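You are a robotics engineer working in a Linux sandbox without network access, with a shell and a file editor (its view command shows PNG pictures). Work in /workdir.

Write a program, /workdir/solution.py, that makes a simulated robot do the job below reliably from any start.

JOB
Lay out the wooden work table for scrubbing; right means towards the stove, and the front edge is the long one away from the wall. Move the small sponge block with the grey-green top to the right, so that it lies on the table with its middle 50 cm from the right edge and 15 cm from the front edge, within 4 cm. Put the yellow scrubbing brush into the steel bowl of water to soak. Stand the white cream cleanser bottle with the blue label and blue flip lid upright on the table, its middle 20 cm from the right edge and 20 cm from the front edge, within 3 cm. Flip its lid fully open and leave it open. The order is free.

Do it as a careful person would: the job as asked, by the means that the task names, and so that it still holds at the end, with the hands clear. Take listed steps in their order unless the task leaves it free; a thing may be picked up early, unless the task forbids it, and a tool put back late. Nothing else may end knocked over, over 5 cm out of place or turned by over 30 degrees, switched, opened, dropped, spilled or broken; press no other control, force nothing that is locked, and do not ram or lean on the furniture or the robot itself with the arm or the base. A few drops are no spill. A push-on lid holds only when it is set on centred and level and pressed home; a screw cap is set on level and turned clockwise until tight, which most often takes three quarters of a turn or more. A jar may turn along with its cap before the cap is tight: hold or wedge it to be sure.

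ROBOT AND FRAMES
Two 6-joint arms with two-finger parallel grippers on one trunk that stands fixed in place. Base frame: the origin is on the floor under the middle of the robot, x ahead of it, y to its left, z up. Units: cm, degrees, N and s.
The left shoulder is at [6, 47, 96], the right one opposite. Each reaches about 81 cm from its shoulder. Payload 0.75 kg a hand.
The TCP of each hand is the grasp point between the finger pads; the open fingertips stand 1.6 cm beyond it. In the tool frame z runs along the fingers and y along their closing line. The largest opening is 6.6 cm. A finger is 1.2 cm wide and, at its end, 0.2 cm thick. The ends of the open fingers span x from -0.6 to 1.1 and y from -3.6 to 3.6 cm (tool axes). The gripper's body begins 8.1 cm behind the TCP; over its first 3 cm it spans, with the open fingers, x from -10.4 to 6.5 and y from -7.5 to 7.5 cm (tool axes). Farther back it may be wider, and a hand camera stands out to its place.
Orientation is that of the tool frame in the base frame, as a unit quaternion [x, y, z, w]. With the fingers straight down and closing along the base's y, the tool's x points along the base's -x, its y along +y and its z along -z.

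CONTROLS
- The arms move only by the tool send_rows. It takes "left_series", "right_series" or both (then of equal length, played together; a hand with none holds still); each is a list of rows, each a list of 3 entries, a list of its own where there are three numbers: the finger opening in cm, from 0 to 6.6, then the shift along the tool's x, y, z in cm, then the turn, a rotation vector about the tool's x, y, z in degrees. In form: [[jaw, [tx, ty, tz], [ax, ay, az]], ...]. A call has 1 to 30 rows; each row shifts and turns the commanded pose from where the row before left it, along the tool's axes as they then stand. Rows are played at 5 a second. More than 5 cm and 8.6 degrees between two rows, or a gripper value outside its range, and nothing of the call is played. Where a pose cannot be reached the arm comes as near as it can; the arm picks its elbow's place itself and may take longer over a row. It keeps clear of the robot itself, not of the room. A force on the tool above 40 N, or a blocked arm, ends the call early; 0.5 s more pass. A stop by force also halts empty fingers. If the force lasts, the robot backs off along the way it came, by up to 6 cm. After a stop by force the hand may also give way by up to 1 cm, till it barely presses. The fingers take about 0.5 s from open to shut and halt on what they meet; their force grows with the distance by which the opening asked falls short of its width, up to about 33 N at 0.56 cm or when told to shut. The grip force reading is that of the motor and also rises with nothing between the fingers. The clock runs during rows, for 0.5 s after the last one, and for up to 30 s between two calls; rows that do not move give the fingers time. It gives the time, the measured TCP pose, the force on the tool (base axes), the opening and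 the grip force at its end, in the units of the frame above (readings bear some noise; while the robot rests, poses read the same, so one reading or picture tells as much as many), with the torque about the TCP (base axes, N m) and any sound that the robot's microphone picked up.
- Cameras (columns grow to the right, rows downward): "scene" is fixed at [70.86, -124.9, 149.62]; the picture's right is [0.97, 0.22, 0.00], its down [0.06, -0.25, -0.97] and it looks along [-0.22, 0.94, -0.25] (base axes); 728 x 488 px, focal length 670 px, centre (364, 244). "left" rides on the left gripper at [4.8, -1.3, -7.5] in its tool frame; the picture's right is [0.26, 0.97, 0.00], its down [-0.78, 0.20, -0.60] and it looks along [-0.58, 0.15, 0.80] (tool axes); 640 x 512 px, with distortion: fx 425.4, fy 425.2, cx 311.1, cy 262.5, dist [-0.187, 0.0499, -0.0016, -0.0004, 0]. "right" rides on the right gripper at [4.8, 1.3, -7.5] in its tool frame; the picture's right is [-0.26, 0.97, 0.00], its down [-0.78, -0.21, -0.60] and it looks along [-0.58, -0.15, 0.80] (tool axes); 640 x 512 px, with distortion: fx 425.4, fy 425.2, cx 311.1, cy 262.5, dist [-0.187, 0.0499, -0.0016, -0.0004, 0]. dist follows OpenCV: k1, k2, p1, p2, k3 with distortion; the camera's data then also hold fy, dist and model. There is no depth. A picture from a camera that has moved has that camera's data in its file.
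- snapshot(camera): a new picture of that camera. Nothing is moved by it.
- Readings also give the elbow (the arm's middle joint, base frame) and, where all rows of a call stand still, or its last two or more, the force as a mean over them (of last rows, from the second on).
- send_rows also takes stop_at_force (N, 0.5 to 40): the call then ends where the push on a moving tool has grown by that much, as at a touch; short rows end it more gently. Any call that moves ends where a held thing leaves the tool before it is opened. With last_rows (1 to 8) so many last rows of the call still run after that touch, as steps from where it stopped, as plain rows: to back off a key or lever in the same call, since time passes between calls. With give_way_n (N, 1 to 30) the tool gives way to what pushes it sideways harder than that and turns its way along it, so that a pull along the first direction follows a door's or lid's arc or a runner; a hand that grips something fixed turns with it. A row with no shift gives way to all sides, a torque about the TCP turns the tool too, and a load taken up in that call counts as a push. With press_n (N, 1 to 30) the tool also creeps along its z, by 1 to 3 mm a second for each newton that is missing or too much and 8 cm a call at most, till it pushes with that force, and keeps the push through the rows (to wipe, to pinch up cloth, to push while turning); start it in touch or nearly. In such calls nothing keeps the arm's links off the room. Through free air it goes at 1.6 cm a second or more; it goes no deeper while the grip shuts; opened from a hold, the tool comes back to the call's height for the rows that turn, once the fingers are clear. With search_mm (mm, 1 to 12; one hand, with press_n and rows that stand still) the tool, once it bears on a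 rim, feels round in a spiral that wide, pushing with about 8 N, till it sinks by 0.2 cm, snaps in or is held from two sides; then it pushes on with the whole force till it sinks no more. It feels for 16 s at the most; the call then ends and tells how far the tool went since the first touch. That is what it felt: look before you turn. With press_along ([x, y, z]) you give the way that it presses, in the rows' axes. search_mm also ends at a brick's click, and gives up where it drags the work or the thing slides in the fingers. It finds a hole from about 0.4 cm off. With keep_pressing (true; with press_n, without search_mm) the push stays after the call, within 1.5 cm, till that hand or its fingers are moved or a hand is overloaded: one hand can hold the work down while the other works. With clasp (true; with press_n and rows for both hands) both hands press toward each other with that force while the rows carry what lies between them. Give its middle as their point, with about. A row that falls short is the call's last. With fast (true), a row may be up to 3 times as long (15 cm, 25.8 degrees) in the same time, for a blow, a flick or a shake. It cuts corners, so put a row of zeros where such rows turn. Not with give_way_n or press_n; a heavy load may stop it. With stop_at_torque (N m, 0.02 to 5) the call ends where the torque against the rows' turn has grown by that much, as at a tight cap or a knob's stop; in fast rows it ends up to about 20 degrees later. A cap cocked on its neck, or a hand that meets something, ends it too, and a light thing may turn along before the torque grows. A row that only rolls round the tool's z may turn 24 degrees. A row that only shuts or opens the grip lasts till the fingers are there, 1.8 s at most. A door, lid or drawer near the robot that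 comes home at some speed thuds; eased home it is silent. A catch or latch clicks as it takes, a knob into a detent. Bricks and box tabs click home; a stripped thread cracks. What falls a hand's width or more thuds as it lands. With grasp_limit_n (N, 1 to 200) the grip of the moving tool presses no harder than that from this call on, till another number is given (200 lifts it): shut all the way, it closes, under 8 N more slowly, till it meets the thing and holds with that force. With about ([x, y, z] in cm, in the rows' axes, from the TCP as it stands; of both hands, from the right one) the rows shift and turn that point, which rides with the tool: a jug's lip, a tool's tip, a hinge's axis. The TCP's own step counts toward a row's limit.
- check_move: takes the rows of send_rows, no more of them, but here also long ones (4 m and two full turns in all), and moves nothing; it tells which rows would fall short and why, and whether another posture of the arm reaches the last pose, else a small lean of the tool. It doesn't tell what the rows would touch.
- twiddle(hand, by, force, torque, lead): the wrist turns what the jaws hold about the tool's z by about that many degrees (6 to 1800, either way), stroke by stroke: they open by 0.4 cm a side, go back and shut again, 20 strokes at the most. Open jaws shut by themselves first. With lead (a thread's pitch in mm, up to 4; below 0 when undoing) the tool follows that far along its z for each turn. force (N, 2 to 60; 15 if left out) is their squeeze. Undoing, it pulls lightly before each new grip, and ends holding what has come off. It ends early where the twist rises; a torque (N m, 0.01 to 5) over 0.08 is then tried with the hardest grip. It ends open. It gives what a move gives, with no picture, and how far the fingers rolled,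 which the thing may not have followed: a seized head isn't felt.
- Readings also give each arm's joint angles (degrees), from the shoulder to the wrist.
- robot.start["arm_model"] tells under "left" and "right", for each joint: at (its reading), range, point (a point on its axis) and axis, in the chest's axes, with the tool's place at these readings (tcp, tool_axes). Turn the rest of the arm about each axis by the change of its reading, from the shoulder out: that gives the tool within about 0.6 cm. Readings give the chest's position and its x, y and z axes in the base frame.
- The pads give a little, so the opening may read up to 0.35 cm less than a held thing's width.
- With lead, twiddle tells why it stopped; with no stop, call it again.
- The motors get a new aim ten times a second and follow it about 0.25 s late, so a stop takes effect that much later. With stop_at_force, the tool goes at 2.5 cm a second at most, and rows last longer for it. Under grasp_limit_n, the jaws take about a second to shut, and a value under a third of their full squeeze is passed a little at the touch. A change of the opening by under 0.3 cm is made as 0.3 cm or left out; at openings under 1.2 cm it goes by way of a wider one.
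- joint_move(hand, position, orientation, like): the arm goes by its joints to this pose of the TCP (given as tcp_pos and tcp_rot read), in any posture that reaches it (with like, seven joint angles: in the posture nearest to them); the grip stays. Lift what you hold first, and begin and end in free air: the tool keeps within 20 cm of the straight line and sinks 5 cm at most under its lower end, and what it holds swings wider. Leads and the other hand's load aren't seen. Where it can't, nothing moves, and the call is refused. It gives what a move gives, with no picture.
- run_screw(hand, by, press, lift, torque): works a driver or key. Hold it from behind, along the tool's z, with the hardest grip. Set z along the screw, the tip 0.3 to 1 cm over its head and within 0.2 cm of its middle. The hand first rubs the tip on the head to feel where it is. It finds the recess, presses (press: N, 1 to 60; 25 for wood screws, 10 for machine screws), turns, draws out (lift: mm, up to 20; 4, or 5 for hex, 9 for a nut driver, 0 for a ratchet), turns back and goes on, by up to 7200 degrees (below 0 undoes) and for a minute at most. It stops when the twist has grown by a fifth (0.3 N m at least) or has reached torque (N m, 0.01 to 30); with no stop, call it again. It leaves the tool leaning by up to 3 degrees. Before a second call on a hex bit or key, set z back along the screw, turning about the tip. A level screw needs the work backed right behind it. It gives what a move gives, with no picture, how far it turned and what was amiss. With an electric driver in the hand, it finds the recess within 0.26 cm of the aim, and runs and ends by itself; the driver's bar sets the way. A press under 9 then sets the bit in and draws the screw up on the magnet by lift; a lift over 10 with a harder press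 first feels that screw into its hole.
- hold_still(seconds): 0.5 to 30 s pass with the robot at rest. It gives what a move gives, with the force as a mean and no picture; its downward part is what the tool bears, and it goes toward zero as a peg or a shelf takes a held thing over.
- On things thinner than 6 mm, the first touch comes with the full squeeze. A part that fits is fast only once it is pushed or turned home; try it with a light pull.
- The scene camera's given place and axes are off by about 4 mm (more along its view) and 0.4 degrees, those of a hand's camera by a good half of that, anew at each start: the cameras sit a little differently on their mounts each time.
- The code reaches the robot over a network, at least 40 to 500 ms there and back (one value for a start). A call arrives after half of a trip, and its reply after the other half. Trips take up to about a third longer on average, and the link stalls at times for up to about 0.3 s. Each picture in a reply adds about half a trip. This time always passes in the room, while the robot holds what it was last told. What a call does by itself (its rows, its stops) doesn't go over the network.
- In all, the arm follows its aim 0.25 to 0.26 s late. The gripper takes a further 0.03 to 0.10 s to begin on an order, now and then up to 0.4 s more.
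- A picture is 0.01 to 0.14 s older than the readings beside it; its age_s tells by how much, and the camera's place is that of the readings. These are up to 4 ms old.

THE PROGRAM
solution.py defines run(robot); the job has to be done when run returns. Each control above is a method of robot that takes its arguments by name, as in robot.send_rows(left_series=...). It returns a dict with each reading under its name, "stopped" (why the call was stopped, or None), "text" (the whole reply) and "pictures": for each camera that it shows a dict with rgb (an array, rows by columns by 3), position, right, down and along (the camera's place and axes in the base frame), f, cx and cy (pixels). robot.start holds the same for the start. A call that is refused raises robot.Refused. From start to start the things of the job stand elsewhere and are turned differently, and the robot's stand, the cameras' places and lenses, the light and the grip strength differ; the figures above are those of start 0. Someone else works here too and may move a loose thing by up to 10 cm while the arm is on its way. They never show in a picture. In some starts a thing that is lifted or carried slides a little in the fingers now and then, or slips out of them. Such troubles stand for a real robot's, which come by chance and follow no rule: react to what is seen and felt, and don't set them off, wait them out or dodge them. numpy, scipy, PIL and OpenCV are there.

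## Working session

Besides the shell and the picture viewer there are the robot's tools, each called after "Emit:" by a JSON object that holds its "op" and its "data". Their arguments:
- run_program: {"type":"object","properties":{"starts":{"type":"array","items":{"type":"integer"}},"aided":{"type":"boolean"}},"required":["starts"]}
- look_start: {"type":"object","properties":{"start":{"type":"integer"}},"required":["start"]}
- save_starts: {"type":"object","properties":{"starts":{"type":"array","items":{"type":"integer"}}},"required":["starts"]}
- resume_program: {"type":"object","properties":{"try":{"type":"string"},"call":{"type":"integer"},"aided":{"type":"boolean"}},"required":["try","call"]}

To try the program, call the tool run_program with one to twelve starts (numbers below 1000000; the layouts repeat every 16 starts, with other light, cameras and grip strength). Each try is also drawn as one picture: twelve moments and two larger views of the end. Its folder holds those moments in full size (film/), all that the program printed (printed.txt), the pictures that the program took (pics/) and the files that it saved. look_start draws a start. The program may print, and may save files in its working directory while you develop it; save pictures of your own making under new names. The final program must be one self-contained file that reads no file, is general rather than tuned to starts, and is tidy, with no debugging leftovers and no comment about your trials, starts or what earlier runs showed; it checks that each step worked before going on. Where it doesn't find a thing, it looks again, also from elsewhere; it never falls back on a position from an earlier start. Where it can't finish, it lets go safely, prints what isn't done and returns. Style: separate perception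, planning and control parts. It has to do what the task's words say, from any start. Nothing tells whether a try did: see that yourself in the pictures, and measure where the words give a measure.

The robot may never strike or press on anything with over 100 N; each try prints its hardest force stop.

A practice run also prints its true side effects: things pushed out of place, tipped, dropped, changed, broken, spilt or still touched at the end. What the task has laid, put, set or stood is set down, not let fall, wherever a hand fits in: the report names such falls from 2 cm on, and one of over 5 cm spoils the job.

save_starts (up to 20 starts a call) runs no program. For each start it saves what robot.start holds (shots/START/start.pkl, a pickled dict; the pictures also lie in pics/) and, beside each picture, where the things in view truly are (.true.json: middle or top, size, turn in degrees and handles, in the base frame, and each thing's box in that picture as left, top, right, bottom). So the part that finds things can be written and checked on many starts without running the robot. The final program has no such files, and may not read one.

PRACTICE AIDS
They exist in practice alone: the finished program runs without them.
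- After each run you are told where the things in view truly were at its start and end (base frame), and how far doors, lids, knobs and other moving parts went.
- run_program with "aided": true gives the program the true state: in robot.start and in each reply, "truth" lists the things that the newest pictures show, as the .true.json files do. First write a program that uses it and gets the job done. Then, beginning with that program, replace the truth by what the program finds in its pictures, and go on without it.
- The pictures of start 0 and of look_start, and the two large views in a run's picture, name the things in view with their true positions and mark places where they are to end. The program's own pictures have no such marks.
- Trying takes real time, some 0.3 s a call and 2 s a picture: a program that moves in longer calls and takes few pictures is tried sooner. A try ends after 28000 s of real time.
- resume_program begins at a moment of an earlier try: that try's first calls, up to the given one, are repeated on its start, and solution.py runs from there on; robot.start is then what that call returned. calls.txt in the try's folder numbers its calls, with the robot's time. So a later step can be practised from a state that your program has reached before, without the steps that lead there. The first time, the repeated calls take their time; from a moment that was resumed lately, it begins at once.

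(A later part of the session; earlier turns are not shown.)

```bash
cd /workdir/dev; cat src/a_geometry.py src/d_control.py hooks.py hack_slip.py
```

```text
"""Lay out the work table for scrubbing: brush into the bowl, cleanser stood open, sponge moved.

The parts, in order: geometry and shapes, perception, planning, control, and the job itself.
Lengths are in cm and angles in degrees; a pose is a 4 x 4 matrix in the robot's base frame.
"""
import itertools
from contextlib import suppress
from dataclasses import dataclass
from functools import partial

import cv2
import numpy as np
from scipy.optimize import least_squares
from scipy.spatial import ConvexHull, cKDTree
from scipy.spatial.transform import Rotation

# ======================================================================================
# Geometry and shapes
# ======================================================================================

TABLE_HEIGHT = 90.0
FULL_OPENING = 6.6
UP = np.array([0.0, 0.0, 1.0])


def turn(x=0.0, y=0.0, z=0.0):
    """The rotation matrix of a rotation vector."""
    return cv2.Rodrigues(np.radians([x, y, z]))[0]


def rotation_vector(rotation):
    return Rotation.from_matrix(rotation).as_rotvec(degrees=True)


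def frame(position=(0, 0, 0), rotation=np.eye(3)):
    pose = np.eye(4)
    pose[:3, :3], pose[:3, 3] = rotation, position
    return pose


def apply(pose, points):
    return np.asarray(points, float) @ pose[:3, :3].T + pose[:3, 3]


def shifted(pose, shift):
    return frame(pose[:3, 3] + shift, pose[:3, :3])


def swivel(centre, angle):
    """A turn about the upright through a point."""
    return frame(centre, turn(z=angle)) @ frame(-np.asarray(centre))


def facing(heading, pitch, roll=0.0):
    """Tool axes for fingers that point along a heading, pitched down from level and rolled."""
    return turn(z=heading) @ turn(y=90 + pitch) @ turn(z=roll)


def heading_of(vector):
    return np.degrees(np.arctan2(vector[1], vector[0]))


def wrapped(angles):
    return (angles + 180) % 360 - 180


def tilt_of(pose):
    return np.degrees(np.arccos(np.clip(pose[2, 2], -1, 1)))


def apart(pose, other):
    """The level distance between two poses."""
    return np.linalg.norm((pose - other)[:2, 3])


def on_table(x, y, heading=0.0):
    return frame([x, y, TABLE_HEIGHT], turn(z=heading))


def between(start, end, share):
    twist = rotation_vector(end[:3, :3] @ start[:3, :3].T)
    return frame(start[:3, 3] + share * (end - start)[:3, 3], turn(*(share * twist)) @ start[:3, :3])


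def separation(start, end):
    """The distance and the angle between two poses."""
    return np.linalg.norm((end - start)[:3, 3]), np.linalg.norm(rotation_vector(end[:3, :3] @ start[:3, :3].T))


def line(start, end):
    """Poses along a straight line, about 1 cm apart, both ends included."""
    distance, angle = separation(start, end)
    return [between(start, end, share) for share in np.linspace(0, 1, int(max(distance, angle / 3)) + 2)]


def box(xs, ys, zs):
    return np.array(list(itertools.product(xs, ys, zs)), float)


def oval(z, rx, ry, power=2.0, count=32):
    """Points round a level superellipse."""
    angles = np.arange(count) * 2 * np.pi / count
    unit = np.c_[np.cos(angles), np.sin(angles)]
    return np.c_[np.sign(unit) * np.abs(unit) ** (2 / power) * [rx, ry], np.full(count, z)]


def loft(sections):
    """The convex parts between neighbouring cross-sections."""
    return [np.r_[a, b] for a, b in zip(sections, sections[1:])]


def skin(parts, spacing=1.0):
    """Points spread over the surfaces of convex parts."""
    points = []
    for part in parts:
        for corners in part[ConvexHull(part).simplices]:
            count = int(np.ptp(corners, axis=0).max() / spacing * 1.5) + 1
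            weights = [(i, j, count - i - j) for i in range(count + 1) for j in range(count + 1 - i)]
            points.append(np.array(weights) @ corners / count)
    points = np.concatenate(points)
    return points[np.unique(np.round(points / spacing), axis=0, return_index=True)[1]]


def finger_parts(opening):
    finger = np.r_[box((-0.5, 0.9), (0, 0.25), [1.6]), box((-0.9, 2.2), (0, 3.8), [-4.0, -6.5])]
    return [(finger + [0, opening / 2, 0]) * [1, sign, 1] for sign in (1, -1)]


GRIPPER_PARTS = [box((-3, 3.5), (-7.5, 7.5), (-11.1, -7.5)),  # the rail of the fingers
                 box((3, 6.5), (-3, 3), (-11, -7)),  # the hand camera
                 box((-12, -3), (-2.8, 2.8), (-15, -9)),  # the bracket opposite
                 box((-3, 3), (-3, 3), (-22, -11))]  # the wrist


@dataclass(eq=False)
class Kind:
    """A thing as it lies on the table, in a frame of its own that sits under its middle."""
    name: str
    layers: dict  # colour -> the convex parts that show it; the first colour is searched for
    covers: tuple = ()  # parts of other colours that may stand in front of those
    spot: tuple = ()  # height and radius of the patch of that first colour
    headings: range = range(1)  # headings to begin a fit from
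    solid: np.ndarray = None  # surface points, to keep clear of
    holds: tuple = ()  # frames in which fingers from above can close along y, the best first


def brush_kind(roll):
    """The brush on its bristles, to be taken by the handle; or rolled onto a side, to be taken by the block."""
    outline = [(-8.15, 1.5), (-7.4, 2.3), (3.5, 3.15), (5.0, 2.9), (7.7, 0.9), (8.15, 0.2)]
    arch = [(-6.4, 3.6, -90, 0.9, 1.2), (-6.2, 6.2, -70, 0.95, 1.3), (-4.6, 7.3, -10, 1.05, 1.4),
            (2.6, 7.3, 10, 1.05, 1.4), (4.3, 6.2, 60, 0.95, 1.3), (5.3, 3.6, 90, 0.9, 1.2)]
    back = np.concatenate([box([x], (-y, y), (2.4, 3.6)) for x, y in outline])
    bristles = np.concatenate([box([0.95 * x], (-0.9 * y, 0.9 * y), (0, 2.4)) for x, y in outline])
    handle = loft([apply(frame([x, 0, z], turn(y=lean + 90)), oval(0, thick, wide, count=12))
                   for x, z, lean, thick, wide in arch])
    solid = skin([np.r_[back, back * [1, 1, 0]]] + handle)
    if not roll:
        return Kind("brush", {"yellow": [back] + handle}, spot=(4.5, 4.5), headings=range(0, 360, 20), solid=solid,
                    holds=tuple(frame([x, 0, 7]) for x in (-1, -3.6, 1.6)))
    side, rest = np.sign(roll), frame([0, 0, 2.6], turn(x=roll)) @ frame([0, 0, -4.2])
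    return Kind("brush", {"yellow": [apply(rest, part) for part in [back] + handle]}, covers=(apply(rest, bristles),),
                spot=(2.5, 4.0), headings=range(0, 360, 20), solid=apply(rest, solid),
                holds=tuple(rest @ frame([x, 1.3 * side, 1.5], turn(x=-90 * side)) for x in (0, -2.5, 2.5)))


def sponge_kind():
    top, whole = (box((-4.55, 4.55), (-2.9, 2.9), (bottom, 2.7)) for bottom in (2.25, 0))
    return Kind("sponge", {"green": [top]}, spot=(2.6, 3.2), headings=range(0, 180, 15), solid=skin([whole]),
                holds=(frame([0, 0, 2.2]),))


RIM = oval(10, 10.9, 10.9, count=48)


def bowl_kind():
    heights = np.linspace(0, 10, 14)
    radii = np.interp(heights, [0, 1.5, 4, 8, 9.6, 10], [4.7, 6.5, 8.4, 10, 10.3, 11])
    shell = np.concatenate([oval(z, r, r, count=64) for z, r in zip(heights, radii)])
    return Kind("bowl", {"grey or yellow": [RIM]}, spot=(10, 10), solid=shell)


# The bottle's x runs from the lid's thumb tab to its hinge.
HINGE = np.array([2.0, 0.0, 20.7])
FLASK = np.r_[oval(0.1, 2.0, 3.7, 2.5), oval(0.7, 2.3, 4.0, 2.5), oval(14.8, 2.3, 4.0, 2.5),
              oval(16.0, 2.15, 3.6, 2.4), oval(19.0, 1.7, 1.7)]
COLLAR = np.r_[oval(19.1, 1.9, 1.9), oval(20.5, 1.9, 1.9)]
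NECK = np.r_[oval(17.0, 2.2, 3.0), oval(19.2, 2.1, 2.1)]  # a little oversize
LID = [np.r_[oval(20.5, 1.9, 1.9), oval(21.4, 1.9, 1.9)], box((-2.35, -1.5), (-0.6, 0.6), (20.6, 20.9))]


def lid_parts(angle):
    return [(part - HINGE) @ turn(y=angle).T + HINGE for part in LID]


def bottle_kind(lid_angle):
    cap = [COLLAR] + lid_parts(lid_angle)
    return Kind("bottle", {"blue": cap, "not wood": [FLASK] + cap}, spot=(20.5, 2.2), headings=range(0, 360, 30),
                solid=skin([FLASK] + cap))


# The open bottle told by its body alone, for views in which its cap may stand in front of something blue.
BOTTLE_BODY = Kind("bottle", {"not wood": [FLASK]}, covers=(COLLAR, *lid_parts(150)))
SPONGE, BOWL = sponge_kind(), bowl_kind()


# ======================================================================================
# Control
# ======================================================================================


class Trouble(Exception):
    """A step went wrong; it may be worth another try."""


class Arm:
    """Moves one hand. The joints have friction, so the command is led ahead of where the tool is to go."""

    def __init__(self, robot, side):
        self.robot, self.side = robot, side
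        self.opening = FULL_OPENING
        self.load = 0.0  # the weight that the hand bears, in N
        self.held_width = None  # None while the hand is empty
        self.grip_height = None  # where it took hold
        self.skew = np.eye(3)  # how the hand was last seen to be turned from its reading
        self._note(robot.start)
        self.command = self.pose
        self.astray = True  # the commanded pose is known only roughly

    @property
    def tool(self):
        """The true pose of the tool, as well as it is known; `pose` is the reading."""
        return frame(self.pose[:3, 3], self.skew @ self.pose[:3, :3])

    def reading_for(self, tool):
        return frame(tool[:3, 3], self.skew.T @ tool[:3, :3])

    def _note(self, reply):
        self.pose = frame(reply[f"{self.side}_tcp_pos"], Rotation.from_quat(reply[f"{self.side}_tcp_rot"]).as_matrix())
        self.width, self.joints = reply[f"{self.side}_gripper_width"], reply[f"{self.side}_joint angles"]

    def _send(self, rows, **options):
        for first in range(0, len(rows), 30):
            reply = self.robot.send_rows(**{f"{self.side}_series": rows[first:first + 30]}, **options)
            self._note(reply)
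            self.astray |= "out of reach" in reply["text"]
            if reply["stopped"]:
                return False
        return True

    def _realign(self):
        """Make the robot's commanded pose and the one kept here the same again."""
        with suppress(self.robot.Refused):
            self._note(self.robot.joint_move(
                hand=self.side, position=self.command[:3, 3].tolist(), like=list(self.joints),
                orientation=Rotation.from_matrix(self.command[:3, :3]).as_quat().tolist()))
        self.astray = False

    def _play(self, commands, pace):
        """Send commanded poses as even rows of at most `pace` cm, and check that arm and load went along."""
        if self.astray:
            self._realign()
        poses = [self.command] + commands
        sizes = [max(*np.divide(separation(a, b), (pace, min(3 * pace, 7.5))), 1e-6) for a, b in zip(poses, commands)]
        along = np.cumsum([0] + sizes)
        rows = []
        for at in np.linspace(0, along[-1], int(along[-1]) + 2)[1:]:
            index = min(np.searchsorted(along, at), len(sizes))
            pose = between(poses[index - 1], poses[index], (at - along[index - 1]) / sizes[index - 1])
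            step = np.linalg.inv(self.command) @ pose
            rows.append([self.opening, step[:3, 3].tolist(), rotation_vector(step[:3, :3]).tolist()])
            self.command = pose
        held_up = not self._send(rows) or np.greater(separation(self.pose, self.command), (7, 15)).any()
        if held_up or self.astray:
            self.command, self.astray = self.pose, True
        if self.held_width is not None and self.width < 0.4 * self.held_width:
            self.held_width = None
            raise Trouble("it slipped out of the fingers")
        if held_up:
            raise Trouble("the arm is held up")

    def _leads(self, pose):
        """How far each joint trails its command when it turns forward and when it turns back."""
        shoulder = frame(SHOULDERS[self.side])
        burden = 0.044 * apart(pose @ frame([0, 0, -HAND]), shoulder) + 0.003 * self.load * apart(pose, shoulder)
        return (np.array([0.2, 0.25 - 0.15 * self.load, 0.4 - 0.05 * self.load, 0.3, 0.2, 0.25]),
                -np.array([0.2, burden, 0.55 + 0.08 * self.load, 0.3, 0.4, 0.25]))

    def _lead_along(self, path):
        joints = joints_for(self.side, self.pose)
        lead = np.clip(wrapped(joints_for(self.side, self.command) - joints), -5, 5)
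        commands = []
        for pose in path:
            goal = joints_for(self.side, pose)
            change, (forward, backward) = wrapped(goal - joints), self._leads(pose)
            lead = np.where(change > 0, np.maximum(lead, np.minimum(lead + 8 * change, forward)),
                            np.minimum(lead, np.maximum(lead + 8 * change, backward)))
            commands.append(pose_for(self.side, goal + lead))
            joints = goal
        return commands

    def follow(self, path, pace=3.0):
        """Take the reading along a path."""
        self._play(self._lead_along(path), pace)

    def settle(self, target, tolerance):
        """Nudge the tool till its reading is on a pose."""
        for _ in range(4):
            if separation(self.pose, target)[0] > tolerance:
                self.follow([target], 1.5)

    def move(self, tool, pace=2.0, tolerance=0.5):
        """Go in a straight line to a true pose."""
        target = self.reading_for(tool)
        self.follow(line(self.pose, target), pace)
        self.settle(target, tolerance)

    def push_up(self, height):
        """Add to an upward push, bit by bit, till the reading is at a height. Tells whether it got there."""
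        for _ in range(4):
            if height - self.pose[2, 3] > 0.3:
                self.follow([shifted(self.pose, min(height - self.pose[2, 3], 0.8) * UP)], 0.5)
        return height - self.pose[2, 3] < 0.6

    def lower(self, floor, raised=lambda pose, rise: shifted(pose, rise * UP)):
        """Step down till something bears the load, which shows in steps that fall short, or to a least height."""
        shortfall = 0.0
        while self.pose[2, 3] > floor + 0.2 and shortfall < 0.7:
            aim = raised(self.pose, -0.5)
            self.follow([aim], 0.7)
            shortfall = max(shortfall + self.pose[2, 3] - aim[2, 3], 0.0)
        self.rest()

    def back_off(self, distance):
        """Draw the hand back along its fingers, as far as the joints allow."""
        while distance > 0 and comfort(self.side, self.pose @ frame([0, 0, -distance])) < -0.2:
            distance -= 0.5
        self.move(self.tool @ frame([0, 0, -distance]), tolerance=1.5)

    def rest(self, load=0.0):
        """Ease the command to where no joint strains against its friction under a load, so that none creeps."""
        self.load = load
        midway = np.mean(self._leads(self.pose), axis=0)
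        self._play([pose_for(self.side, joints_for(self.side, self.pose) + midway)], 1.5)

    def open(self):
        self.opening, self.held_width, self.load = FULL_OPENING, None, 0.0
        self._send([[self.opening, [0, 0, 0], [0, 0, 0]]] * 3)

    def close(self, force, widths):
        """Grip with a force, and check that what is between the fingers has a fitting width."""
        self.opening = 0.0
        self._send([[0.0, [0, 0, 0], [0, 0, 0]]] * 4, grasp_limit_n=force)
        if not widths[0] < self.width < widths[1]:
            raise Trouble("the fingers missed it")
        self.held_width, self.grip_height = self.width, self.pose[2, 3]

    def picture(self):
        return self.robot.snapshot(camera=self.side)["pictures"][self.side]



# ---------------- development hooks (not part of the final program) ----------------
import time as _time, traceback as _tb
np.set_printoptions(precision=1, suppress=True, linewidth=200)
_MAXT, _MAXN = 5, 420
_T, _N, _LOG = {}, [0], open('log.txt', 'w', buffering=1)
_NAMES = {'brush': 'scrubbing brush', 'sponge': 'white scrub sponge', 'bowl': 'steel mixing bowl', 'bottle': 'cream cleanser'}
def _p(*a): print(f'[{_N[0]}]', *a, file=_LOG)
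def _truth(name):
    t = _T.get(_NAMES[name]); lid = _T.get('cream cleanser flip lid')
    return '' if not t else f"true {t['centre']} {t.get('yaw','')} tilt {t.get('tilt','')}" + (f" lid {lid['now']}" if name == 'bottle' and lid else '')
def _rpy(T): return f"{T[:3,3]} h{heading_of(T[:,0]):.0f} t{tilt_of(T):.0f}"
class _Robot:
    def __init__(s, r):
        s.r, s.start, s.Refused = r, r.start, r.Refused; s._t(r.start)
    def _t(s, rep):
        for t in rep.get('truth', []) or []: _T[t['name']] = t
    def __getattr__(s, name):
        def call(**kw):
            if _N[0] > _MAXN: raise _Cut()
            rep = getattr(s.r, name)(**kw); _N[0] += 1; s._t(rep)
            if rep.get('stopped'): _p('STOP', rep['stopped'][:150]); print('stop', _N[0], rep['stopped'][15:75])
            for l in rep['text'].split('\n'):
                if 'out of reach' in l: _p('REACH', l[:200])
                if 'sound' in l.lower() or 'heard' in l.lower(): _p('SOUND', l)
            return rep
        return call
def _overlay(view, layers, s, tag):
    im = view.rgb.copy(); old = view.skew; view.set_skew(s.skew)
    for c, parts in layers.items():
        e = view.edges(c).astype(int); im[e[:, 1], e[:, 0]] = (0, 255, 0)
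    for parts in layers.values():
        b = border(view.draw([apply(s.pose, p) for p in parts])); im[b[:, 1], b[:, 0]] = (255, 0, 0)
    view.set_skew(old); cv2.putText(im, f'{s.score:.2f}', (5, 45), 0, 0.7, (0, 255, 0), 2)
    _K[0] += 1; cv2.imwrite(f'o{_N[0]:03d}_{tag}_{_K[0]}.png', im[..., ::-1])
_depth, _K = [0], [0]
def _name(layers): return {'yellow': 'brush', 'green': 'sponge', 'grey or yellow': 'bowl', 'blue': 'bottle', 'not wood': 'bottle'}[next(iter(layers))]
def _wrap_see(fn, layers_of):
    def f(view, *a, **k):
        _depth[0] += 1
        try: out = fn(view, *a, **k)
        finally: _depth[0] -= 1
        if _depth[0] == 0:
            s = out[0] if isinstance(out, tuple) else out; layers = layers_of(out, *a); n = _name(layers)
            if s.score == 0: pass
            else:
                _p(fn.__name__, n, f'{s.score:.2f}', _rpy(s.pose), out[1] if isinstance(out, tuple) else '', 'skew', rotation_vector(s.skew), _truth(n)); _overlay(view, layers, s, n)
        return out
    return f
fit = _wrap_see(fit, lambda o, kind, *a: kind.layers)
_confirm = Job.confirm
def _cf(s, arm, thing, view, kind=None):
    _depth[0] += 1; before = thing.pose
    try: _confirm(s, arm, thing, view, kind)
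    finally:
        _depth[0] -= 1; old = view.skew
        if thing.pose is not before: view.set_skew(arm.skew)
        g = Sighting(thing.pose, match(view, kind or thing.kind, thing.pose), view.skew); view.set_skew(old); n = thing.kind.name
        _p('confirm', n, f'{g.score:.2f}', _rpy(g.pose), 'skew', rotation_vector(g.skew), _truth(n)); _overlay(view, thing.kind.layers, g, n)
Job.confirm = _cf
detect = _wrap_see(detect, lambda o, kind, *a: kind.layers)
read_cap = _wrap_see(read_cap, lambda o, *a: {'blue': [COLLAR] + lid_parts(o[1])})
def _wrap(name, show):
    fn = globals()[name]
    def f(*a, **k):
        t = _time.process_time(); out = fn(*a, **k); _p(name, show(out, *a), f'({_time.process_time()-t:.1f}s)'); return out
    globals()[name] = f
def _g(T): return f"at {T[:3,3]} head {heading_of(T[:,2]):.0f} pitch {np.degrees(np.arcsin(-T[2,2])):.0f} x {T[:3,0]}"
_wrap('find_corner', lambda o, *a: None if o is None else _rpy(o))
_wrap('peeking', lambda o, side, view, tool, above, *a: f"{o[:3,3]-above[:3,3]} {separation(o,above)[1]:.0f}")
_bp = best_pick
_hs = handover_spots
def handover_spots(*a):
    global best_pick
    w, best_pick = best_pick, _bp
    try: return _hs(*a)
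    finally: best_pick = w
_wrap('best_pick', lambda o, side, pose, *a: f"{side} {o[0]:.2f} " + ('' if o[1] is None else f"{_g(pose@o[1])} -> {_g(o[2]@o[1])}"))
_wrap('brush_in', lambda o, *a: o)
_ov = overlap
def overlap(a, b, *u):
    o = _ov(a, b, *u)
    if not u: _p('same grip', round(o, 2))
    return o
_wrap('bottle_grip', lambda o, side, pose, *a: f'{o[0]:.2f} ' + ('' if o[1] is None else f'{_g(pose@o[1])} lookout {o[2][:3,3]}'))
_wrap('pivot_before_sweep', lambda o, *a: o)
find_near = _wrap_see(find_near, lambda o, kind, *a: kind.layers)
_wrap('route', lambda o, side, a, b, room, pts, *_: None if o is None else f"{side} to {b[:3,3]} n{len(o)} gap {room.clearance(o,pts):.1f} zmax {max(p[2,3] for p in o):.0f}")
def _wrap_arm(name):
    fn = getattr(Arm, name)
    def f(s, *a, **k):
        try: return fn(s, *a, **k)
        finally:
            T = a[0] if name == 'move' else a[0][-1] if name == 'follow' else None
            if name == 'follow' and len(a[0]) == 1: return
            _p('   ', s.side, name, s.pose[:3, 3], '' if T is None else f"err {(s.pose-T)[:3,3]}", f"q {joints_for(s.side,s.pose).round()[1:5]} w {s.width}")
    setattr(Arm, name, f)
for _n in ('move', 'close', 'open', 'rest', 'push_up', '_realign', 'lower'): _wrap_arm(_n)
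_init = Trouble.__init__
_TR = [0]
class _Cut(Exception): pass
def _ti(s, *a):
    _p('TROUBLE', *a); _init(s, *a); _TR[0] += 1
    if _TR[0] > _MAXT: raise _Cut()
Trouble.__init__ = _ti
def _wrap_job(name):
    fn = getattr(Job, name)
    def f(s, *a, **k):
        _p('==', name)
        out = fn(s, *a, **k)
        if out is not None: _p('==', name, out, s.bottle_miss if name == 'bottle_stands' else '')
        return out
    setattr(Job, name, f)
for _n in ('brush_soaks', 'soak_brush', 'hand_brush_over', 'dip_brush', 'bowl_stayed', 'lid_is_open', 'bottle_stands', 'stand_bottle', 'carry_bottle', 'flip_lid', 'sponge_lies', 'move_sponge', 'recover', 'regrip_bottle'): _wrap_job(_n)
_run = run
def run(robot):
    t = _time.process_time()
    try: _run(_Robot(robot))
    except _Cut: print('CUT OFF at call', _N[0])
    _p('cpu', _time.process_time() - t)

# practice only: drop the load in mid-carry, to exercise the recovery
_carry, _left = Job.carry, {'brush': 1, 'sponge': 1}
def _c(s, arm, thing, grip, tool):
    n = thing.kind.name
    if arm.side == 'left' and _left[n]:
        _left[n] = 0
        share = np.random.default_rng(int(abs(arm.pose[0, 3]) * 1000)).uniform(0.25, 0.85)
        def follow(path, pace=3.0):
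            del arm.follow
            k = max(int(share * len(path)), 1)
            arm.follow(path[:k], pace); _p('DROP', n, arm.pose[:3, 3]); print('drop', n, arm.pose[:3, 3].round(1))
            arm.robot.send_rows(left_series=[[6.6, [0, 0, 0], [0, 0, 0]]] * 4)
            arm.robot.send_rows(left_series=[[0.0, [0, 0, 0], [0, 0, 0]]] * 2)
            arm.follow(path[k:k + 2], pace)
            arm.follow(path[k:], pace)
        arm.follow = follow
    _carry(s, arm, thing, grip, tool)
Job.carry = _c
_MAXT = 8
```

```bash
cd /workdir/dev; cat src/b_perception.py
```

```text
# ======================================================================================
# Perception
# ======================================================================================

SEARCH_AREA = ((15.0, 90.0), (-55.0, 75.0))  # the x and y that the hands can work in
MAP_STEP = 0.4


def grown(mask, pixels):
    return cv2.dilate(mask.astype(np.uint8), np.ones((2 * pixels + 1,) * 2, np.uint8)) > 0


def shrunk(mask, pixels):
    return ~grown(~mask, pixels)


def overlap(mask, other, unproven=0.0):
    return (mask & other).sum() / max((mask | other).sum() + unproven, 1)


def border(mask):
    """The columns and rows of a mask's rim."""
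    inner = cv2.erode(mask.astype(np.uint8), cv2.getStructuringElement(cv2.MORPH_CROSS, (3, 3))) > 0
    return np.argwhere(mask & ~inner)[:, ::-1]


class View:
    """One picture, straightened to a pinhole camera and sorted into colours.

    A hand's camera is turned by some degrees from where it is read, about the TCP. `skew` holds
    the part of that turn that has been measured, and `doubt` the size of what is left of it.
    """

    def __init__(self, picture, tint=None, tool=None, opening=FULL_OPENING):
        self.read_origin = np.array(picture["position"], float)
        self.read_axes = np.array([picture["right"], picture["down"], picture["along"]], float)
        self.pivot = self.read_origin if tool is None else tool[:3, 3]
        self.doubt = 0.4 if tool is None else 3.5
        self.set_skew(np.eye(3))
        self._straighten(picture)
        self.masks = {}
        if tool is not None:
            self.hide([apply(tool, part) for part in finger_parts(opening)])
        self._sort_colours(tint)

    def _straighten(self, picture):
        rgb = np.asarray(picture["rgb"])
        height, width = rgb.shape[:2]
        pad = 50 if "dist" in picture else 0
        self.focal, self.centre = picture["f"], np.array([picture["cx"], picture["cy"]]) + pad
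        lens = np.array([[self.focal, 0, picture["cx"]], [0, picture.get("fy", self.focal), picture["cy"]], [0, 0, 1]])
        pinhole = np.array([[self.focal, 0, self.centre[0]], [0, self.focal, self.centre[1]], [0, 0, 1]])
        cols, rows = cv2.initUndistortRectifyMap(lens, np.array(picture.get("dist", np.zeros(5)), float), None,
                                                 pinhole, (width + 2 * pad, height + 2 * pad), cv2.CV_32FC1)
        self.rgb = cv2.remap(rgb, cols, rows, cv2.INTER_LINEAR, borderMode=cv2.BORDER_REPLICATE)
        self.hidden = (cols < 1) | (rows < 1) | (cols > width - 2) | (rows > height - 2)

    def _sort_colours(self, tint):
        """Colours are judged against the table's own tint, which takes out the cast of light and camera."""
        logs = np.log(cv2.GaussianBlur(self.rgb.astype(np.float32), (0, 0), 0.9) + 3)
        red, blue, light = logs[..., 0] - logs[..., 1], logs[..., 2] - logs[..., 1], logs[..., 1]
        self.levels = self.on_level(np.dstack(np.meshgrid(*map(np.arange, red.shape[::-1]))), TABLE_HEIGHT)
        woody = (self.rgb.max(2) > 80) & (np.abs(red - 0.27) < 0.19) & (np.abs(blue + 0.45) < 0.2)
        woody &= in_search_area(self.levels) & ~self.hidden
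        self.tint = np.array([0.26, -0.42, 4.85]) if tint is None else tint
        if woody.sum() > 20000:
            self.tint = np.median(np.c_[red[woody], blue[woody], light[woody]], axis=0)
        red, cool, light = red - self.tint[0], blue - self.tint[1], light - self.tint[2]
        green, lit = -(red + 0.72 * cool), logs.max(2) > np.log(45)
        warmth = np.exp(red + light) - 0.5 * np.exp(cool + light)  # the floor is wood too, but duller
        table = warmth > 0.76 * (np.percentile(warmth[woody], 80) if woody.any() else 0.5)
        yellow = (green > 0.17) & (cool < -0.08) & lit
        colours = {"yellow": yellow,
                   "green": (green > 0.05) & (cool > 0.15) & (cool < 0.45) & lit,
                   "blue": (cool > np.where(lit, 0.62, 0.78)) & (logs.max(2) > np.log(30)),
                   "grey or yellow": (cool > 0.17) & (cool < 0.55) | (green > 0.17),
                   "not wood": (cool > 0.18) | (green > 0.17),
                   "table": table & (np.abs(cool) < 0.2) & (np.abs(green) < 0.12)}
        self.masks = {name: grown(shrunk(grown(mask, 1), 2), 1) & ~self.hidden for name, mask in colours.items()}

    def hide(self, parts, colour=None):
        """Leave out what lies behind these parts, or behind anything of a colour."""
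        self.hidden = self.hidden | grown(self.draw(parts) | self.masks.get(colour, False), 11)
        self.masks = {name: mask & ~self.hidden for name, mask in self.masks.items()}

    def set_skew(self, skew):
        self.skew = skew
        self.axes = self.read_axes @ skew.T
        self.origin = self.pivot + skew @ (self.read_origin - self.pivot)

    def project(self, points):
        local = (points - self.origin) @ self.axes.T
        return self.centre + self.focal * local[..., :2] / np.maximum(local[..., 2:], 0.5)

    def rays(self, pixels):
        slopes = (np.asarray(pixels, float) - self.centre) / self.focal
        return np.concatenate([slopes, np.ones_like(slopes[..., :1])], axis=-1) @ self.axes

    def on_level(self, pixels, height):
        rays = self.rays(pixels)
        return self.origin + rays * ((height - self.origin[2]) / np.minimum(rays[..., 2:], -1e-3))

    def pixels_per_cm(self, point):
        return self.focal / max((point - self.origin) @ self.axes[2], 4.0)

    def draw(self, parts):
        canvas = np.zeros(self.hidden.shape, np.uint8)
        for part in parts:
            corners = (8 * self.project(part)).clip(-4e4, 4e4).astype(np.int32)
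            cv2.fillConvexPoly(canvas, cv2.convexHull(corners), 1, shift=3)
        return canvas > 0

    def edges(self, colour):
        """The rim of a colour, but for where it only runs into something that hides it."""
        points = border(self.masks[colour])
        return points[~grown(self.hidden, 2)[points[:, 1], points[:, 0]]].astype(float)

    def sample(self, colour, points):
        """At each point in space: 1 where the colour shows, 0 where it doesn't, and whether it is in sight."""
        cols, rows = np.moveaxis(self.project(points).astype(np.float32), -1, 0)
        shows, sight = (cv2.remap(mask.astype(np.float32), cols, rows, cv2.INTER_LINEAR)
                        for mask in (self.masks[colour], ~self.hidden))
        ahead = (points - self.origin) @ self.axes[2] > 1
        return shows * ahead, sight * ahead

    def _streaks(self):
        """For each streak of the table's grain, the normal of the plane through it and the camera."""
        wood = shrunk(self.masks["table"], 7) & in_search_area(self.levels)
        shade = cv2.GaussianBlur(self.rgb[..., 1].astype(np.float32), (0, 0), 1.2)
        across, down = cv2.Sobel(shade, -1, 1, 0), cv2.Sobel(shade, -1, 0, 1)
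        rows, cols = 6 * np.argwhere(wood[::6, ::6]).T
        a, b, c = (cv2.GaussianBlur(product * wood, (0, 0), 5)[rows, cols]
                   for product in (across * across, across * down, down * down))
        clear = np.hypot(2 * b, a - c) > 0.8 * (a + c) + 1e-6
        pixels, angles = np.c_[cols, rows][clear], 0.5 * np.arctan2(2 * b, a - c)[clear]
        normals = np.cross(self.rays(pixels), self.rays(pixels + np.c_[-np.sin(angles), np.cos(angles)]))
        return normals / np.linalg.norm(normals, axis=1, keepdims=True)

    def grain(self):
        """The level direction that the table's grain runs in."""
        normals = self._streaks()
        directions = np.array([turn(z=heading)[:, 0] for heading in np.arange(45, 135, 0.1)])
        return directions[(softened(np.degrees(normals @ directions.T) / 1.5) ** 2).sum(0).argmin()]

    def align_with_grain(self, grain, stiff_axis):
        """Measure the skew from the table's grain, whose true direction is known.

        The grain says nothing of turns about itself; there it helps that the arm errs little about
        the axis of its shoulder and elbow.
        """
        normals = self._streaks()
        if len(normals) < 500:
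            return

        def misfit(skew):
            slant = np.degrees(normals @ turn(*skew).T @ grain)
            return np.r_[softened(slant / 1.5) * np.sqrt(60 / len(slant)), skew / 3.5, skew @ stiff_axis / 0.8]

        self.set_skew(turn(*least_squares(misfit, np.zeros(3)).x))
        self.doubt = 1.2


def in_search_area(points):
    (x0, x1), (y0, y1) = SEARCH_AREA
    return (points[..., 0] > x0) & (points[..., 0] < x1) & (points[..., 1] > y0) & (points[..., 1] < y1)


def softened(errors):
    """Residuals whose squares sum to a Cauchy loss, so that outliers count for little."""
    return np.sign(errors) * np.sqrt(np.log1p(errors ** 2))


def beyond_outline(view, parts, pixels):
    """How far each pixel lies outside the outline that convex parts have together (inside: below 0)."""
    distances = []
    for part in parts:
        corners = view.project(part)
        corners = corners[cv2.convexHull(corners.astype(np.float32), returnPoints=False)[:, 0]]
        sides = np.roll(corners, -1, axis=0) - corners
        normals = sides[:, ::-1] * [1, -1] / (np.linalg.norm(sides, axis=1, keepdims=True) + 1e-9)
        distances.append((pixels @ normals.T - (corners * normals).sum(1)).max(1))
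    return np.min(distances, axis=0) + 0.5


@dataclass
class Sighting:
    pose: np.ndarray
    score: float  # 0 to 1: how well the shape, at this pose, explains the picture
    skew: np.ndarray  # the view's skew, as refined by the fit


RESTING = (8.0, 8.0, 0.5, 0.3, 0.3, 60.0)  # how far a thing may be from a guess: x, y, z, and turns about them
NEAR = (1.5, 1.5, 0.5, 0.3, 0.3, 4.0)
CLOSE = (0.7, 0.7, 0.3, 0.3, 0.3, 2.0)


def match(view, kind, pose):
    """How well a thing's coloured parts at a pose fill their colours and meet those colours' rims."""
    scores = []
    hidden = view.hidden | view.draw([apply(pose, part) for part in kind.covers])
    for colour, parts in kind.layers.items():
        parts = [apply(pose, part) for part in parts]
        whole = view.draw(parts)
        visible, rim, edges = whole & ~hidden, border(whole), view.edges(colour)
        rim = rim[~grown(hidden, 2)[rim[:, 1], rim[:, 0]]]
        if len(rim) < 25 or len(edges) == 0:
            continue
        scale = view.pixels_per_cm(parts[0].mean(0))
        met = cKDTree(edges).query(rim)[0] < 1.5 + 0.2 * scale
        in_sight = min(1.0, 3 * len(rim) / cv2.arcLength(cv2.convexHull(
            view.project(np.concatenate(parts)).astype(np.float32)), True))
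        scores.append(view.masks[colour][visible].mean() * met.mean() * in_sight)
    return float(np.mean(scores)) if scores else 0.0


def fit(view, kind, guess, freedom=RESTING, reach=3.0):
    """Shift and turn a thing, and within its doubt the view, till its outline lies on the colours' rims."""
    skew, layers, covers = view.skew, kind.layers, kind.covers
    middle = np.concatenate([part for parts in layers.values() for part in parts]).mean(0)
    anchor = apply(guess, middle)
    scale = view.pixels_per_cm(anchor)
    spreads = np.r_[freedom, [view.doubt] * 3]
    edges = {colour: view.edges(colour) for colour in layers}

    def pose_at(state):
        view.set_skew(turn(*state[6:]) @ skew)
        return frame(anchor + state[:3], turn(*state[3:6]) @ guess[:3, :3]) @ frame(-middle)

    def distances(state, parts, pixels):
        pose = pose_at(state)
        return beyond_outline(view, [apply(pose, part) for part in parts], pixels)

    state = np.zeros(9)
    for gate in (reach, reach / 2, 0.8, 0.45):
        near = {colour: pixels[np.abs(distances(state, layers[colour], pixels)) < gate * scale + 2]
                for colour, pixels in edges.items() if len(pixels)}
        if covers:
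            near = {colour: pixels[distances(state, covers, pixels) > 0] for colour, pixels in near.items()}
        near = {colour: pixels[::len(pixels) // 150 + 1] for colour, pixels in near.items() if len(pixels) > 15}
        if not near:
            break

        def misfit(state):
            spread = gate * scale / 5 + 0.5
            errors = [distances(state, layers[colour], pixels) / spread for colour, pixels in near.items()]
            return np.concatenate([softened(error) * np.sqrt(60 / len(error)) for error in errors] + [state / spreads])

        state = least_squares(misfit, state, x_scale=np.minimum(spreads, [1] * 3 + [5] * 6), max_nfev=15).x
    pose = pose_at(state)
    sighting = Sighting(pose, match(view, kind, pose), view.skew)
    view.set_skew(skew)
    return sighting


def map_grid(xs, ys, height):
    return np.dstack(np.meshgrid(np.arange(*xs, MAP_STEP), np.arange(*ys, MAP_STEP), height, indexing="ij"))


def patches(view, colour, height, radius, count=4):
    """The places, at a height over the table, where a round patch of a colour stands out most."""
    grid = map_grid(*SEARCH_AREA, TABLE_HEIGHT + height)
    shows, sight = view.sample(colour, grid)

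    def share(size):
        disc = cv2.getStructuringElement(cv2.MORPH_ELLIPSE, (2 * int(size / MAP_STEP) + 1,) * 2).astype(np.float32)
        return cv2.filter2D(shows, -1, disc) / np.maximum(cv2.filter2D(sight, -1, disc), 0.5 * disc.sum())

    strength = cv2.GaussianBlur(share(radius) - 0.8 * share(1.6 * radius), (0, 0), 2)
    found = []
    while len(found) < count and strength.max() > 0.08:
        found.append(grid[np.unravel_index(strength.argmax(), strength.shape)])
        strength[np.linalg.norm(grid - found[-1], axis=2) < 1.5 * radius + 2] = 0
    return found


def detect(view, kind):
    """The best sighting of a thing anywhere on the table; its score is 0 if there is no sign of it."""
    def best_of_fits(guesses):
        sightings = [fit(view, kind, guess) for guess in guesses]
        return max((sighting for sighting in sightings if in_search_area(sighting.pose[:3, 3])),
                   key=lambda sighting: sighting.score, default=Sighting(np.eye(4), 0.0, view.skew))

    colour, parts = next(iter(kind.layers.items()))
    guesses = []
    for spot in patches(view, colour, *kind.spot):
        poses = [on_table(*spot[:2], heading) for heading in kind.headings]
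        filled = [view.masks[colour][view.draw([apply(pose, part) for part in parts])].sum() for pose in poses]
        guesses += [poses[i] for i in np.argsort(filled)[::-1][:2]]
    best = best_of_fits(guesses)
    if best.score > 0 and len(kind.headings) > 1:
        turned = best_of_fits(best.pose @ frame(rotation=turn(z=angle)) for angle in (60, 120, 180))
        best = max(best, turned, key=lambda sighting: sighting.score)
    return best


def find_near(view, kind, pose):
    """The best sighting of a thing at about the place where it is thought to be."""
    shifts = [np.zeros(3), *oval(0, 3, 3, count=6) @ turn(z=heading_of(view.axes[0])).T]
    return max((fit(view, kind, shifted(pose, shift), NEAR) for shift in shifts),
               key=lambda sighting: sighting.score - apart(sighting.pose, pose) / 40)


def find_corner(view, heading):
    """The table's front right corner, with x towards the wall and y along the front edge; or None."""
    level = on_table(0, 0, heading)
    grid = apply(level, map_grid((5, 60), (-75, 0), 0.0))
    shows, sight = view.sample("table", grid)
    lengths = []
    for axis in (0, 1):
        inside, outside = ([np.roll(layer, steps, axis) for layer in (shows, sight)] for steps in (-2, 2))
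        step = (inside[0] - outside[0]) * (inside[1] * outside[1] > 0.99)
        step = cv2.GaussianBlur(step, (0, 0), 1.2)
        lengths.append(MAP_STEP * np.flip(np.cumsum(np.flip(step, 1 - axis), 1 - axis), 1 - axis))
    best = np.unravel_index((lengths[0] + lengths[1]).argmax(), shows.shape)
    return on_table(*grid[best][:2], heading) if min(lengths[0][best], lengths[1][best]) > 3 else None


def brush_in(view, bowl):
    """Whether the brush shows inside the bowl's rim, and nowhere just outside of it."""
    inside, around = (view.draw([apply(bowl, oval(10, radius, radius))]) for radius in (11.5, 16))
    within, beyond = ((view.masks["yellow"] & area).sum() / inside.sum() for area in (inside, around & ~inside))
    return within > 0.05 and beyond < 0.3 * within


def read_cap(view, guess):
    """From a close side view: the bottle's sighting, with the hinge on its true side, and the lid's angle."""
    def drawn(pose, angle):
        """The cap, and the area round it in which it could show."""
        cap, neck, around = (view.draw([apply(pose, part) for part in parts]) for parts in
                             ([COLLAR] + lid_parts(angle), [NECK], [box((-7, 7), (-2, 2), (19, 26))]))
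        return cap, around & ~neck & ~view.hidden

    def centred(pose, angle):
        cap = drawn(pose, angle)[0] & ~view.hidden
        blue = view.masks["blue"] & view.draw([apply(pose, box((-7, 7), (-2, 2), (16, 27)))])
        if not (cap.any() and blue.any()):
            return pose
        offset = (np.argwhere(blue).mean(0) - np.argwhere(cap).mean(0))[::-1]
        return shifted(pose, offset @ view.axes[:2] / view.pixels_per_cm(apply(pose, HINGE)))

    def score(sighting, angle):
        view.set_skew(sighting.skew)
        cap, counted = drawn(sighting.pose, angle)
        view.set_skew(skew)
        return overlap(cap & counted, view.masks["blue"] & counted, 0.4 * (cap & view.hidden).sum())

    def fitted(pose, angle, reach):
        cap = Kind("cap", {"blue": [COLLAR] + lid_parts(angle)}, covers=(NECK,))
        sighting = fit(view, cap, pose, (2, 2, 1, 1.5, 1.5, 0.5), reach)
        sighting.score = score(sighting, angle)
        return sighting, angle

    def refined(sighting, _):
        return fitted(sighting.pose, max(range(0, 151, 5), key=lambda angle: score(sighting, angle)), 1.0)

    skew = view.skew
    tries = sorted((fitted(centred(guess @ frame(rotation=turn(z=half)), angle), angle, 2.0) for half in (0, 180)
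                    for angle in (0, 18, 40, 70, 110, 150)), key=lambda result: -result[0].score)
    return max((refined(*refined(*result)) for result in tries[:3]), key=lambda result: result[0].score)
```

```bash
cd /workdir/dev; cat src/c_planning.py
```

```text
# ======================================================================================
# Planning
# ======================================================================================

SHOULDERS = {"left": np.array([6.0, 47.0, 96.0]), "right": np.array([6.0, -47.0, 96.0])}
UPPER_ARM, FOREARM, HAND, ELBOW_OFFSET = 30.594, 30.0, 20.0, 11.31
# Inside the joints' true ranges, and away from the stretched elbow and the stretched wrist.
JOINT_RANGES = np.array([(-110, 110), (-90, 67), (24, 165), (-168, 168), (10, 122), (-172, 172)], float)


def joints_for(side, pose):
    """The joint angles for a tool pose, with the elbow up and the wrist bent forward."""
    wrist = pose[:3, 3] - HAND * pose[:3, 2] - SHOULDERS[side]
    heading, span = heading_of(wrist), np.linalg.norm(wrist)
    at_shoulder, at_elbow = np.degrees(np.arccos(np.clip(
        [(UPPER_ARM ** 2 + span ** 2 - FOREARM ** 2) / (2 * UPPER_ARM * span),
         (UPPER_ARM ** 2 + FOREARM ** 2 - span ** 2) / (2 * UPPER_ARM * FOREARM)], -1, 1)))
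    shoulder = np.degrees(np.arccos(wrist[2] / span)) - at_shoulder - ELBOW_OFFSET
    elbow = 180 - at_elbow + ELBOW_OFFSET
    rest = facing(heading, shoulder + elbow - 90).T @ pose[:3, :3]
    return np.array([heading, shoulder, elbow, heading_of(rest[:, 2]), tilt_of(rest), heading_of(rest[2] * [-1, 1, 1])])


def pose_for(side, joints):
    forearm = facing(joints[0], joints[1] + joints[2] - 90)
    upper_arm = facing(joints[0], joints[1] + ELBOW_OFFSET - 90)
    tool = forearm @ turn(z=joints[3]) @ turn(y=joints[4]) @ turn(z=joints[5])
    return frame(SHOULDERS[side] + UPPER_ARM * upper_arm[:, 2] + FOREARM * forearm[:, 2] + HAND * tool[:, 2], tool)


def comfort(side, pose):
    """1 where every joint has room to spare at a pose, falling to 0 and below at the limit of reach."""
    joints = joints_for(side, pose)
    spare = np.minimum(joints - JOINT_RANGES[:, 0], JOINT_RANGES[:, 1] - joints)
    off_axis = apart(pose @ frame([0, 0, -HAND]), frame(SHOULDERS[side]))
    return min(1.0, (spare / [20, 10, 45, 20, 15, 12]).min(), off_axis / 8 - 1)


def arc(side, start, end):
    """Poses along the way on which all joints turn evenly."""
    first, last = joints_for(side, start), joints_for(side, end)
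    count = int(np.abs((last - first) / [1.5, 1.5, 2, 4, 3, 4]).max()) + 2
    return [pose_for(side, joints) for joints in np.linspace(first, last, count)]


AMPLE = 4.5  # more clearance than this is no gain
BODY_POINTS = skin(GRIPPER_PARTS, 2.0)
HAND_POINTS = np.r_[BODY_POINTS, skin(finger_parts(FULL_OPENING), 1.5)]


class Room:
    """The table and the known things on it."""

    def __init__(self, clouds):
        self.tree = cKDTree(np.concatenate([np.zeros((1, 3)), *clouds]))

    def clearance(self, poses, points):
        cloud = np.concatenate([apply(pose, points) for pose in poses])
        return min(self.tree.query(cloud, distance_upper_bound=AMPLE)[0].min(),
                   cloud[:, 2].min() - TABLE_HEIGHT + 2.0, AMPLE)

    def ease(self, side, poses):
        """0 to 1: how easily the hand takes up these poses."""
        spare = min(comfort(side, pose) for pose in poses)
        return 0.0 if spare <= 0 else np.sqrt(spare) * np.clip((self.clearance(poses, HAND_POINTS) - 0.8) / 1.7, 0, 1)


def route(side, start, goal, room, points, laden=False):
    """A way between two poses: direct if that is clear, else drawn in, drawn back or raised; or None.

    A load is kept low and near the straight line, so that it has no long way to fall.
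    """
    def aside(pose, inward, back, rise):
        if laden:
            rise = max(min(start[2, 3], goal[2, 3]) + rise - pose[2, 3], 0)
        return shifted(pose, [-back, 0, rise] - inward * turn(z=joints_for(side, pose)[0])[:, 0])

    def leg(a, b):
        return line(a, b) if laden and min(comfort(side, pose) for pose in line(a, b)) > 0 else arc(side, a, b)

    def ways():
        for back, rise, inward in itertools.product((0, 7, 14), (0, 6, 14, 24), (0, 5, 10) if laden else (0, 8, 16)):
            stops = [start, aside(start, inward, back, rise), aside(goal, inward, back, rise), goal]
            if not (back or rise or inward) or min(comfort(side, pose) for pose in stops[1:3]) > 0.15:
                yield [pose for a, b in zip(stops, stops[1:]) for pose in leg(a, b)]
        if not laden and abs(goal - start)[2, 3] > 12:  # shoulder and elbow alone make the climb; all else turns on top
            low, high = (joints_for(side, pose) for pose in sorted((start, goal), key=lambda pose: pose[2, 3]))
            raised = pose_for(side, np.r_[low[0], high[1:3], low[3:]])
            yield arc(side, start, raised) + arc(side, raised, goal)

    def margin(path, enough):
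        """By how much a path keeps a clearance. Near an end that lies in a tight spot, less is asked."""
        return min(room.clearance([pose], points) + 0.4
                   - min(enough, *(gap + 0.2 * separation(end, pose)[0] for end, gap in ends)) for pose in path[::2])

    ends = [(pose, room.clearance([pose], points)) for pose in (start, goal)]
    best, best_margin = None, -np.inf
    for path in ways():
        path_margin = margin(path, 3.5 if laden else AMPLE)
        if path_margin > best_margin + 0.3:
            best, best_margin = path, path_margin
        if best_margin >= 0:
            break
    return best if margin(best, 1.5) > -0.3 else None


# From a grip to where the hand's camera has the thing well in view.
LOOKOUT = frame([7.5, 0, -12])
BOTTLE_LOOKOUTS = ((1.0, frame([10, 0, -13])), (0.65, frame([10.5, 0, -8])))  # each with its worth


def best_of(options):
    """The worthiest of some options, each (worth, grip, goal). One without worth is no option."""
    return max((option for option in options if option[0] > 0), key=lambda option: option[0], default=(0.0, None, None))


def grips_on(kind, pitches, leans=(0,)):
    """Grips that close across a thing's length, as tool poses in its own frame, each with its worth."""
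    grips, tree = [], cKDTree(kind.solid)
    for hold, heading, pitch, lean, roll in itertools.product(kind.holds, (0, 180), pitches, leans, (0, 180)):
        grip = hold @ frame(rotation=turn(x=lean) @ facing(heading, pitch, roll))
        body = apply(grip, BODY_POINTS)
        gap = tree.query(body)[0].min()
        if (roll == 0 or pitch < 90) and body[:, 2].min() > 3.5 and gap > 1.5:
            flaws = abs(lean) / 80, (90 - pitch) / 250, apart(hold, kind.holds[0]) / 40, roll / 600, max(4 - gap, 0) / 6
            grips.append((1 - sum(flaws), grip))
    return grips


def placings(side, grips, goals, rise, room):
    """Each grip with the best of some goals for it to come down on from a height: (worth, grip, goal)."""
    def ease(tool):
        return room.ease(side, [tool, shifted(tool, rise * UP)])

    options = [best_of((grip_worth * goal_worth * ease(goal @ grip), grip, goal) for goal_worth, goal in goals)
               for grip_worth, grip in grips]
    return [option for option in options if option[0] > 0]


def best_pick(side, pose, options, room):
    """The best of some placings for taking a thing up from a pose, with no long roll between: (worth, grip, goal)."""
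    return best_of((worth * room.ease(side, [pose @ grip, pose @ grip @ LOOKOUT]), grip, goal)
                   for worth, grip, goal in options
                   if abs(joints_for(side, pose @ grip)[5] - joints_for(side, goal @ grip)[5]) < 180)


def sidling(side, tool, room):
    """The way into a grip with little play. One finger comes down wide of the thing and nudges it, which
    leaves all the play to the other finger as the hand rights itself."""
    def way(sign):
        tip = frame([0, sign * FULL_OPENING / 2, 1.6])
        return [tool @ frame([0, sign * aside, -above]) @ tip @ frame(rotation=turn(x=sign * lean)) @ np.linalg.inv(tip)
                for aside, above, lean in ((1.0, 3.0, 25), (1.0, 0.2, 25), (-1.2, 0.2, 25), (-2.0, 0.0, 0))]

    return max(way(1), way(-1), key=lambda poses: room.ease(side, poses))


def sponge_goals(place, heading, room):
    """Poses for the sponge at a place, or just beside it where that is crowded, each with its worth."""
    goals = []
    for angle, (x, y) in itertools.product(range(-180, 180, 15), [(0, 0), *oval(0, 1.3, 1.3, count=6)[:, :2]]):
        goal = on_table(place[0] + x, place[1] + y, heading + angle)
        spare = min(room.clearance([shifted(goal, 2.8 * UP)], SPONGE.solid) / 3.5, 1)
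        goals.append((spare * (1 - abs(angle) / 900 - np.hypot(x, y) / 8), goal))
    return goals


def handover_spots(corner, kind, options, room):
    """Free places between the arms for the brush, each worth as much as the left hand's best pick from there."""
    spots = []
    for depth, y in itertools.product((9, 13, 17), (-10, -3, 4)):
        x = corner[0, 3] + depth
        for off in (0, -18, 18, 180, 162, 198):
            spot = on_table(x, y, heading_of([x, y] - SHOULDERS["left"][:2]) + off)
            if room.clearance([shifted(spot, 3 * UP)], kind.solid) > 3.5:
                spots.append((best_pick("left", spot, options, room)[0], spot))
    return spots


def held(kind, grip):
    """A thing's points in the frame of the tool that grips it."""
    return apply(np.linalg.inv(grip), kind.solid)


def with_swing(cargo):
    """The points of a held thing, also as they would lie if it swung down between the fingers."""
    return np.concatenate([cargo, cargo[::3] @ turn(y=55), cargo[::3] @ turn(y=-55)])


def peeking(side, view, tool, above, bowl, room, points):
    """A pose near another from which a hand sees much of the bowl's rim, past all that hides its view now."""
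    def worth(pose):
        in_sight = view.sample("table", apply(tool @ np.linalg.inv(pose) @ bowl, RIM[None]))[1].mean()
        feasible = comfort(side, pose) > 0.15 and room.clearance([pose], points) > 2
        return feasible * (1 + min(in_sight, 0.6) - np.dot(separation(above, pose), (0.003, 0.001)))

    outward = turn(z=joints_for(side, above)[0])[:, 0]
    return max((frame(above[:3, 3] - back * outward + rise * UP, turn(z=swing) @ above[:3, :3])
                for back, rise, swing in itertools.product((0, 6, 12, 18), (2, 7, 12), range(-60, 61, 15))), key=worth)


def overhead(side, place, room):
    """A pose from which a hand's camera looks steeply down on a place, or None."""
    options = []
    for heading, (worth, pitch, roll) in itertools.product(
            range(-180, 180, 15), ((1.0, 55, 165), (1.0, 55, -165), (0.8, 40, 165), (0.8, 40, -165), (0.6, 90, 0))):
        pose = frame(place + 3 * UP, facing(heading, pitch, roll)) @ frame([13, 0, -22])
        options.append((worth * room.ease(side, [pose]), pose, None))
    return best_of(options)[1]


def over_bowl(bowl):
    """A pose from which the left hand's camera has the whole bowl in view."""
    heading = heading_of(bowl[:3, 3] - SHOULDERS["left"])
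    return on_table(*bowl[:2, 3], heading) @ frame([-17, 0, 36], facing(0, 35, -165))


def bottle_grip(side, pose, room):
    """The easiest grip from the side across the bottle's flat faces: (worth, grip, lookout)."""
    grips = [frame([0, 0, 12.5], facing(heading + off, 10, 180))
             for heading, off in itertools.product((90, -90), (0, -5, 5, -10, 10))]
    return best_of((worth * room.ease(side, [pose @ grip, pose @ grip @ lookout]), grip, lookout)
                   for grip in grips for worth, lookout in BOTTLE_LOOKOUTS)


# Under the full bottle's weight the shoulder's friction is too great for drawing the arm in.
# So the elbow alone lifts the bottle, and the arm's base and its wrist carry it.

def lifted(side, tool, height):
    joints = joints_for(side, tool)
    bent = pose_for(side, joints - [0, 0, np.degrees(height / FOREARM), 0, 0, 0])
    return shifted(tool, apply(bent, [0, 0, -HAND]) - apply(tool, [0, 0, -HAND]))


def sweep(side, tool, place):
    """The level path that takes the tool as near to a place as base and wrist can, and how near that is."""
    shoulder, wrist = SHOULDERS[side], apply(tool, [0, 0, -HAND])

    def arm_to(point):
        return (point - shoulder)[:2]

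    def reach(angle):
        return arm_to(apply(swivel(wrist, angle), tool[:3, 3]))

    def miss(angle):
        return abs(np.linalg.norm(reach(angle)) - np.linalg.norm(arm_to(place)))

    angles = [0.0] + [angle for step in (1, -1) for angle in itertools.takewhile(
        lambda angle: comfort(side, swivel(wrist, angle) @ tool) > 0, step * np.arange(1, 70))]
    at_wrist = min(angles, key=miss)
    at_base = heading_of(arm_to(place)) - heading_of(reach(at_wrist))
    return [swivel(shoulder, share * at_base) @ swivel(wrist, share * at_wrist) @ tool
            for share in np.linspace(0, 1, 30)], miss(at_wrist)


def pivot_before_sweep(side, tool, place):
    """How far to turn the tool on the spot so that a sweep gets it to a place."""
    angles = [0] + [angle for step in (4, -4) for angle in itertools.takewhile(
        lambda angle: comfort(side, swivel(tool[:3, 3], angle) @ tool) > 0.3, step * np.arange(1, 12))]
    return min(angles, key=lambda angle: sweep(side, swivel(tool[:3, 3], angle) @ tool, place)[1] + abs(angle) / 15)


# The way of one finger's upper edge through the flip, as (towards the hinge, above the table): it leans on the
# collar, rises under the tab till it is clear of the spout, and wipes the lid over against its stop.
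FLIP_RISE = ((-2.8, 19.1), (-1.0, 19.1), (-0.9, 22.9))
FLIP_WIPE = ((-0.9, 22.9), (0.6, 23.7), (2.2, 23.9), (4.6, 23.5), (4.9, 22.6))


def flip_pose(bottle, heading, across, height, back=0.0):
    """The open hand's pose for that edge. The hand is rolled, so that the edge leads and the rest trails."""
    leftward = turn(z=heading)[:, 1]
    finger = -np.sign(leftward @ bottle[:3, 0])
    edge = apply(bottle, [0, 0, 20]) - finger * across * leftward + (height - 20) * UP
    return frame(edge, facing(heading, 12, 15 * finger)) @ frame([0.6, -finger * FULL_OPENING / 2, -back])
```

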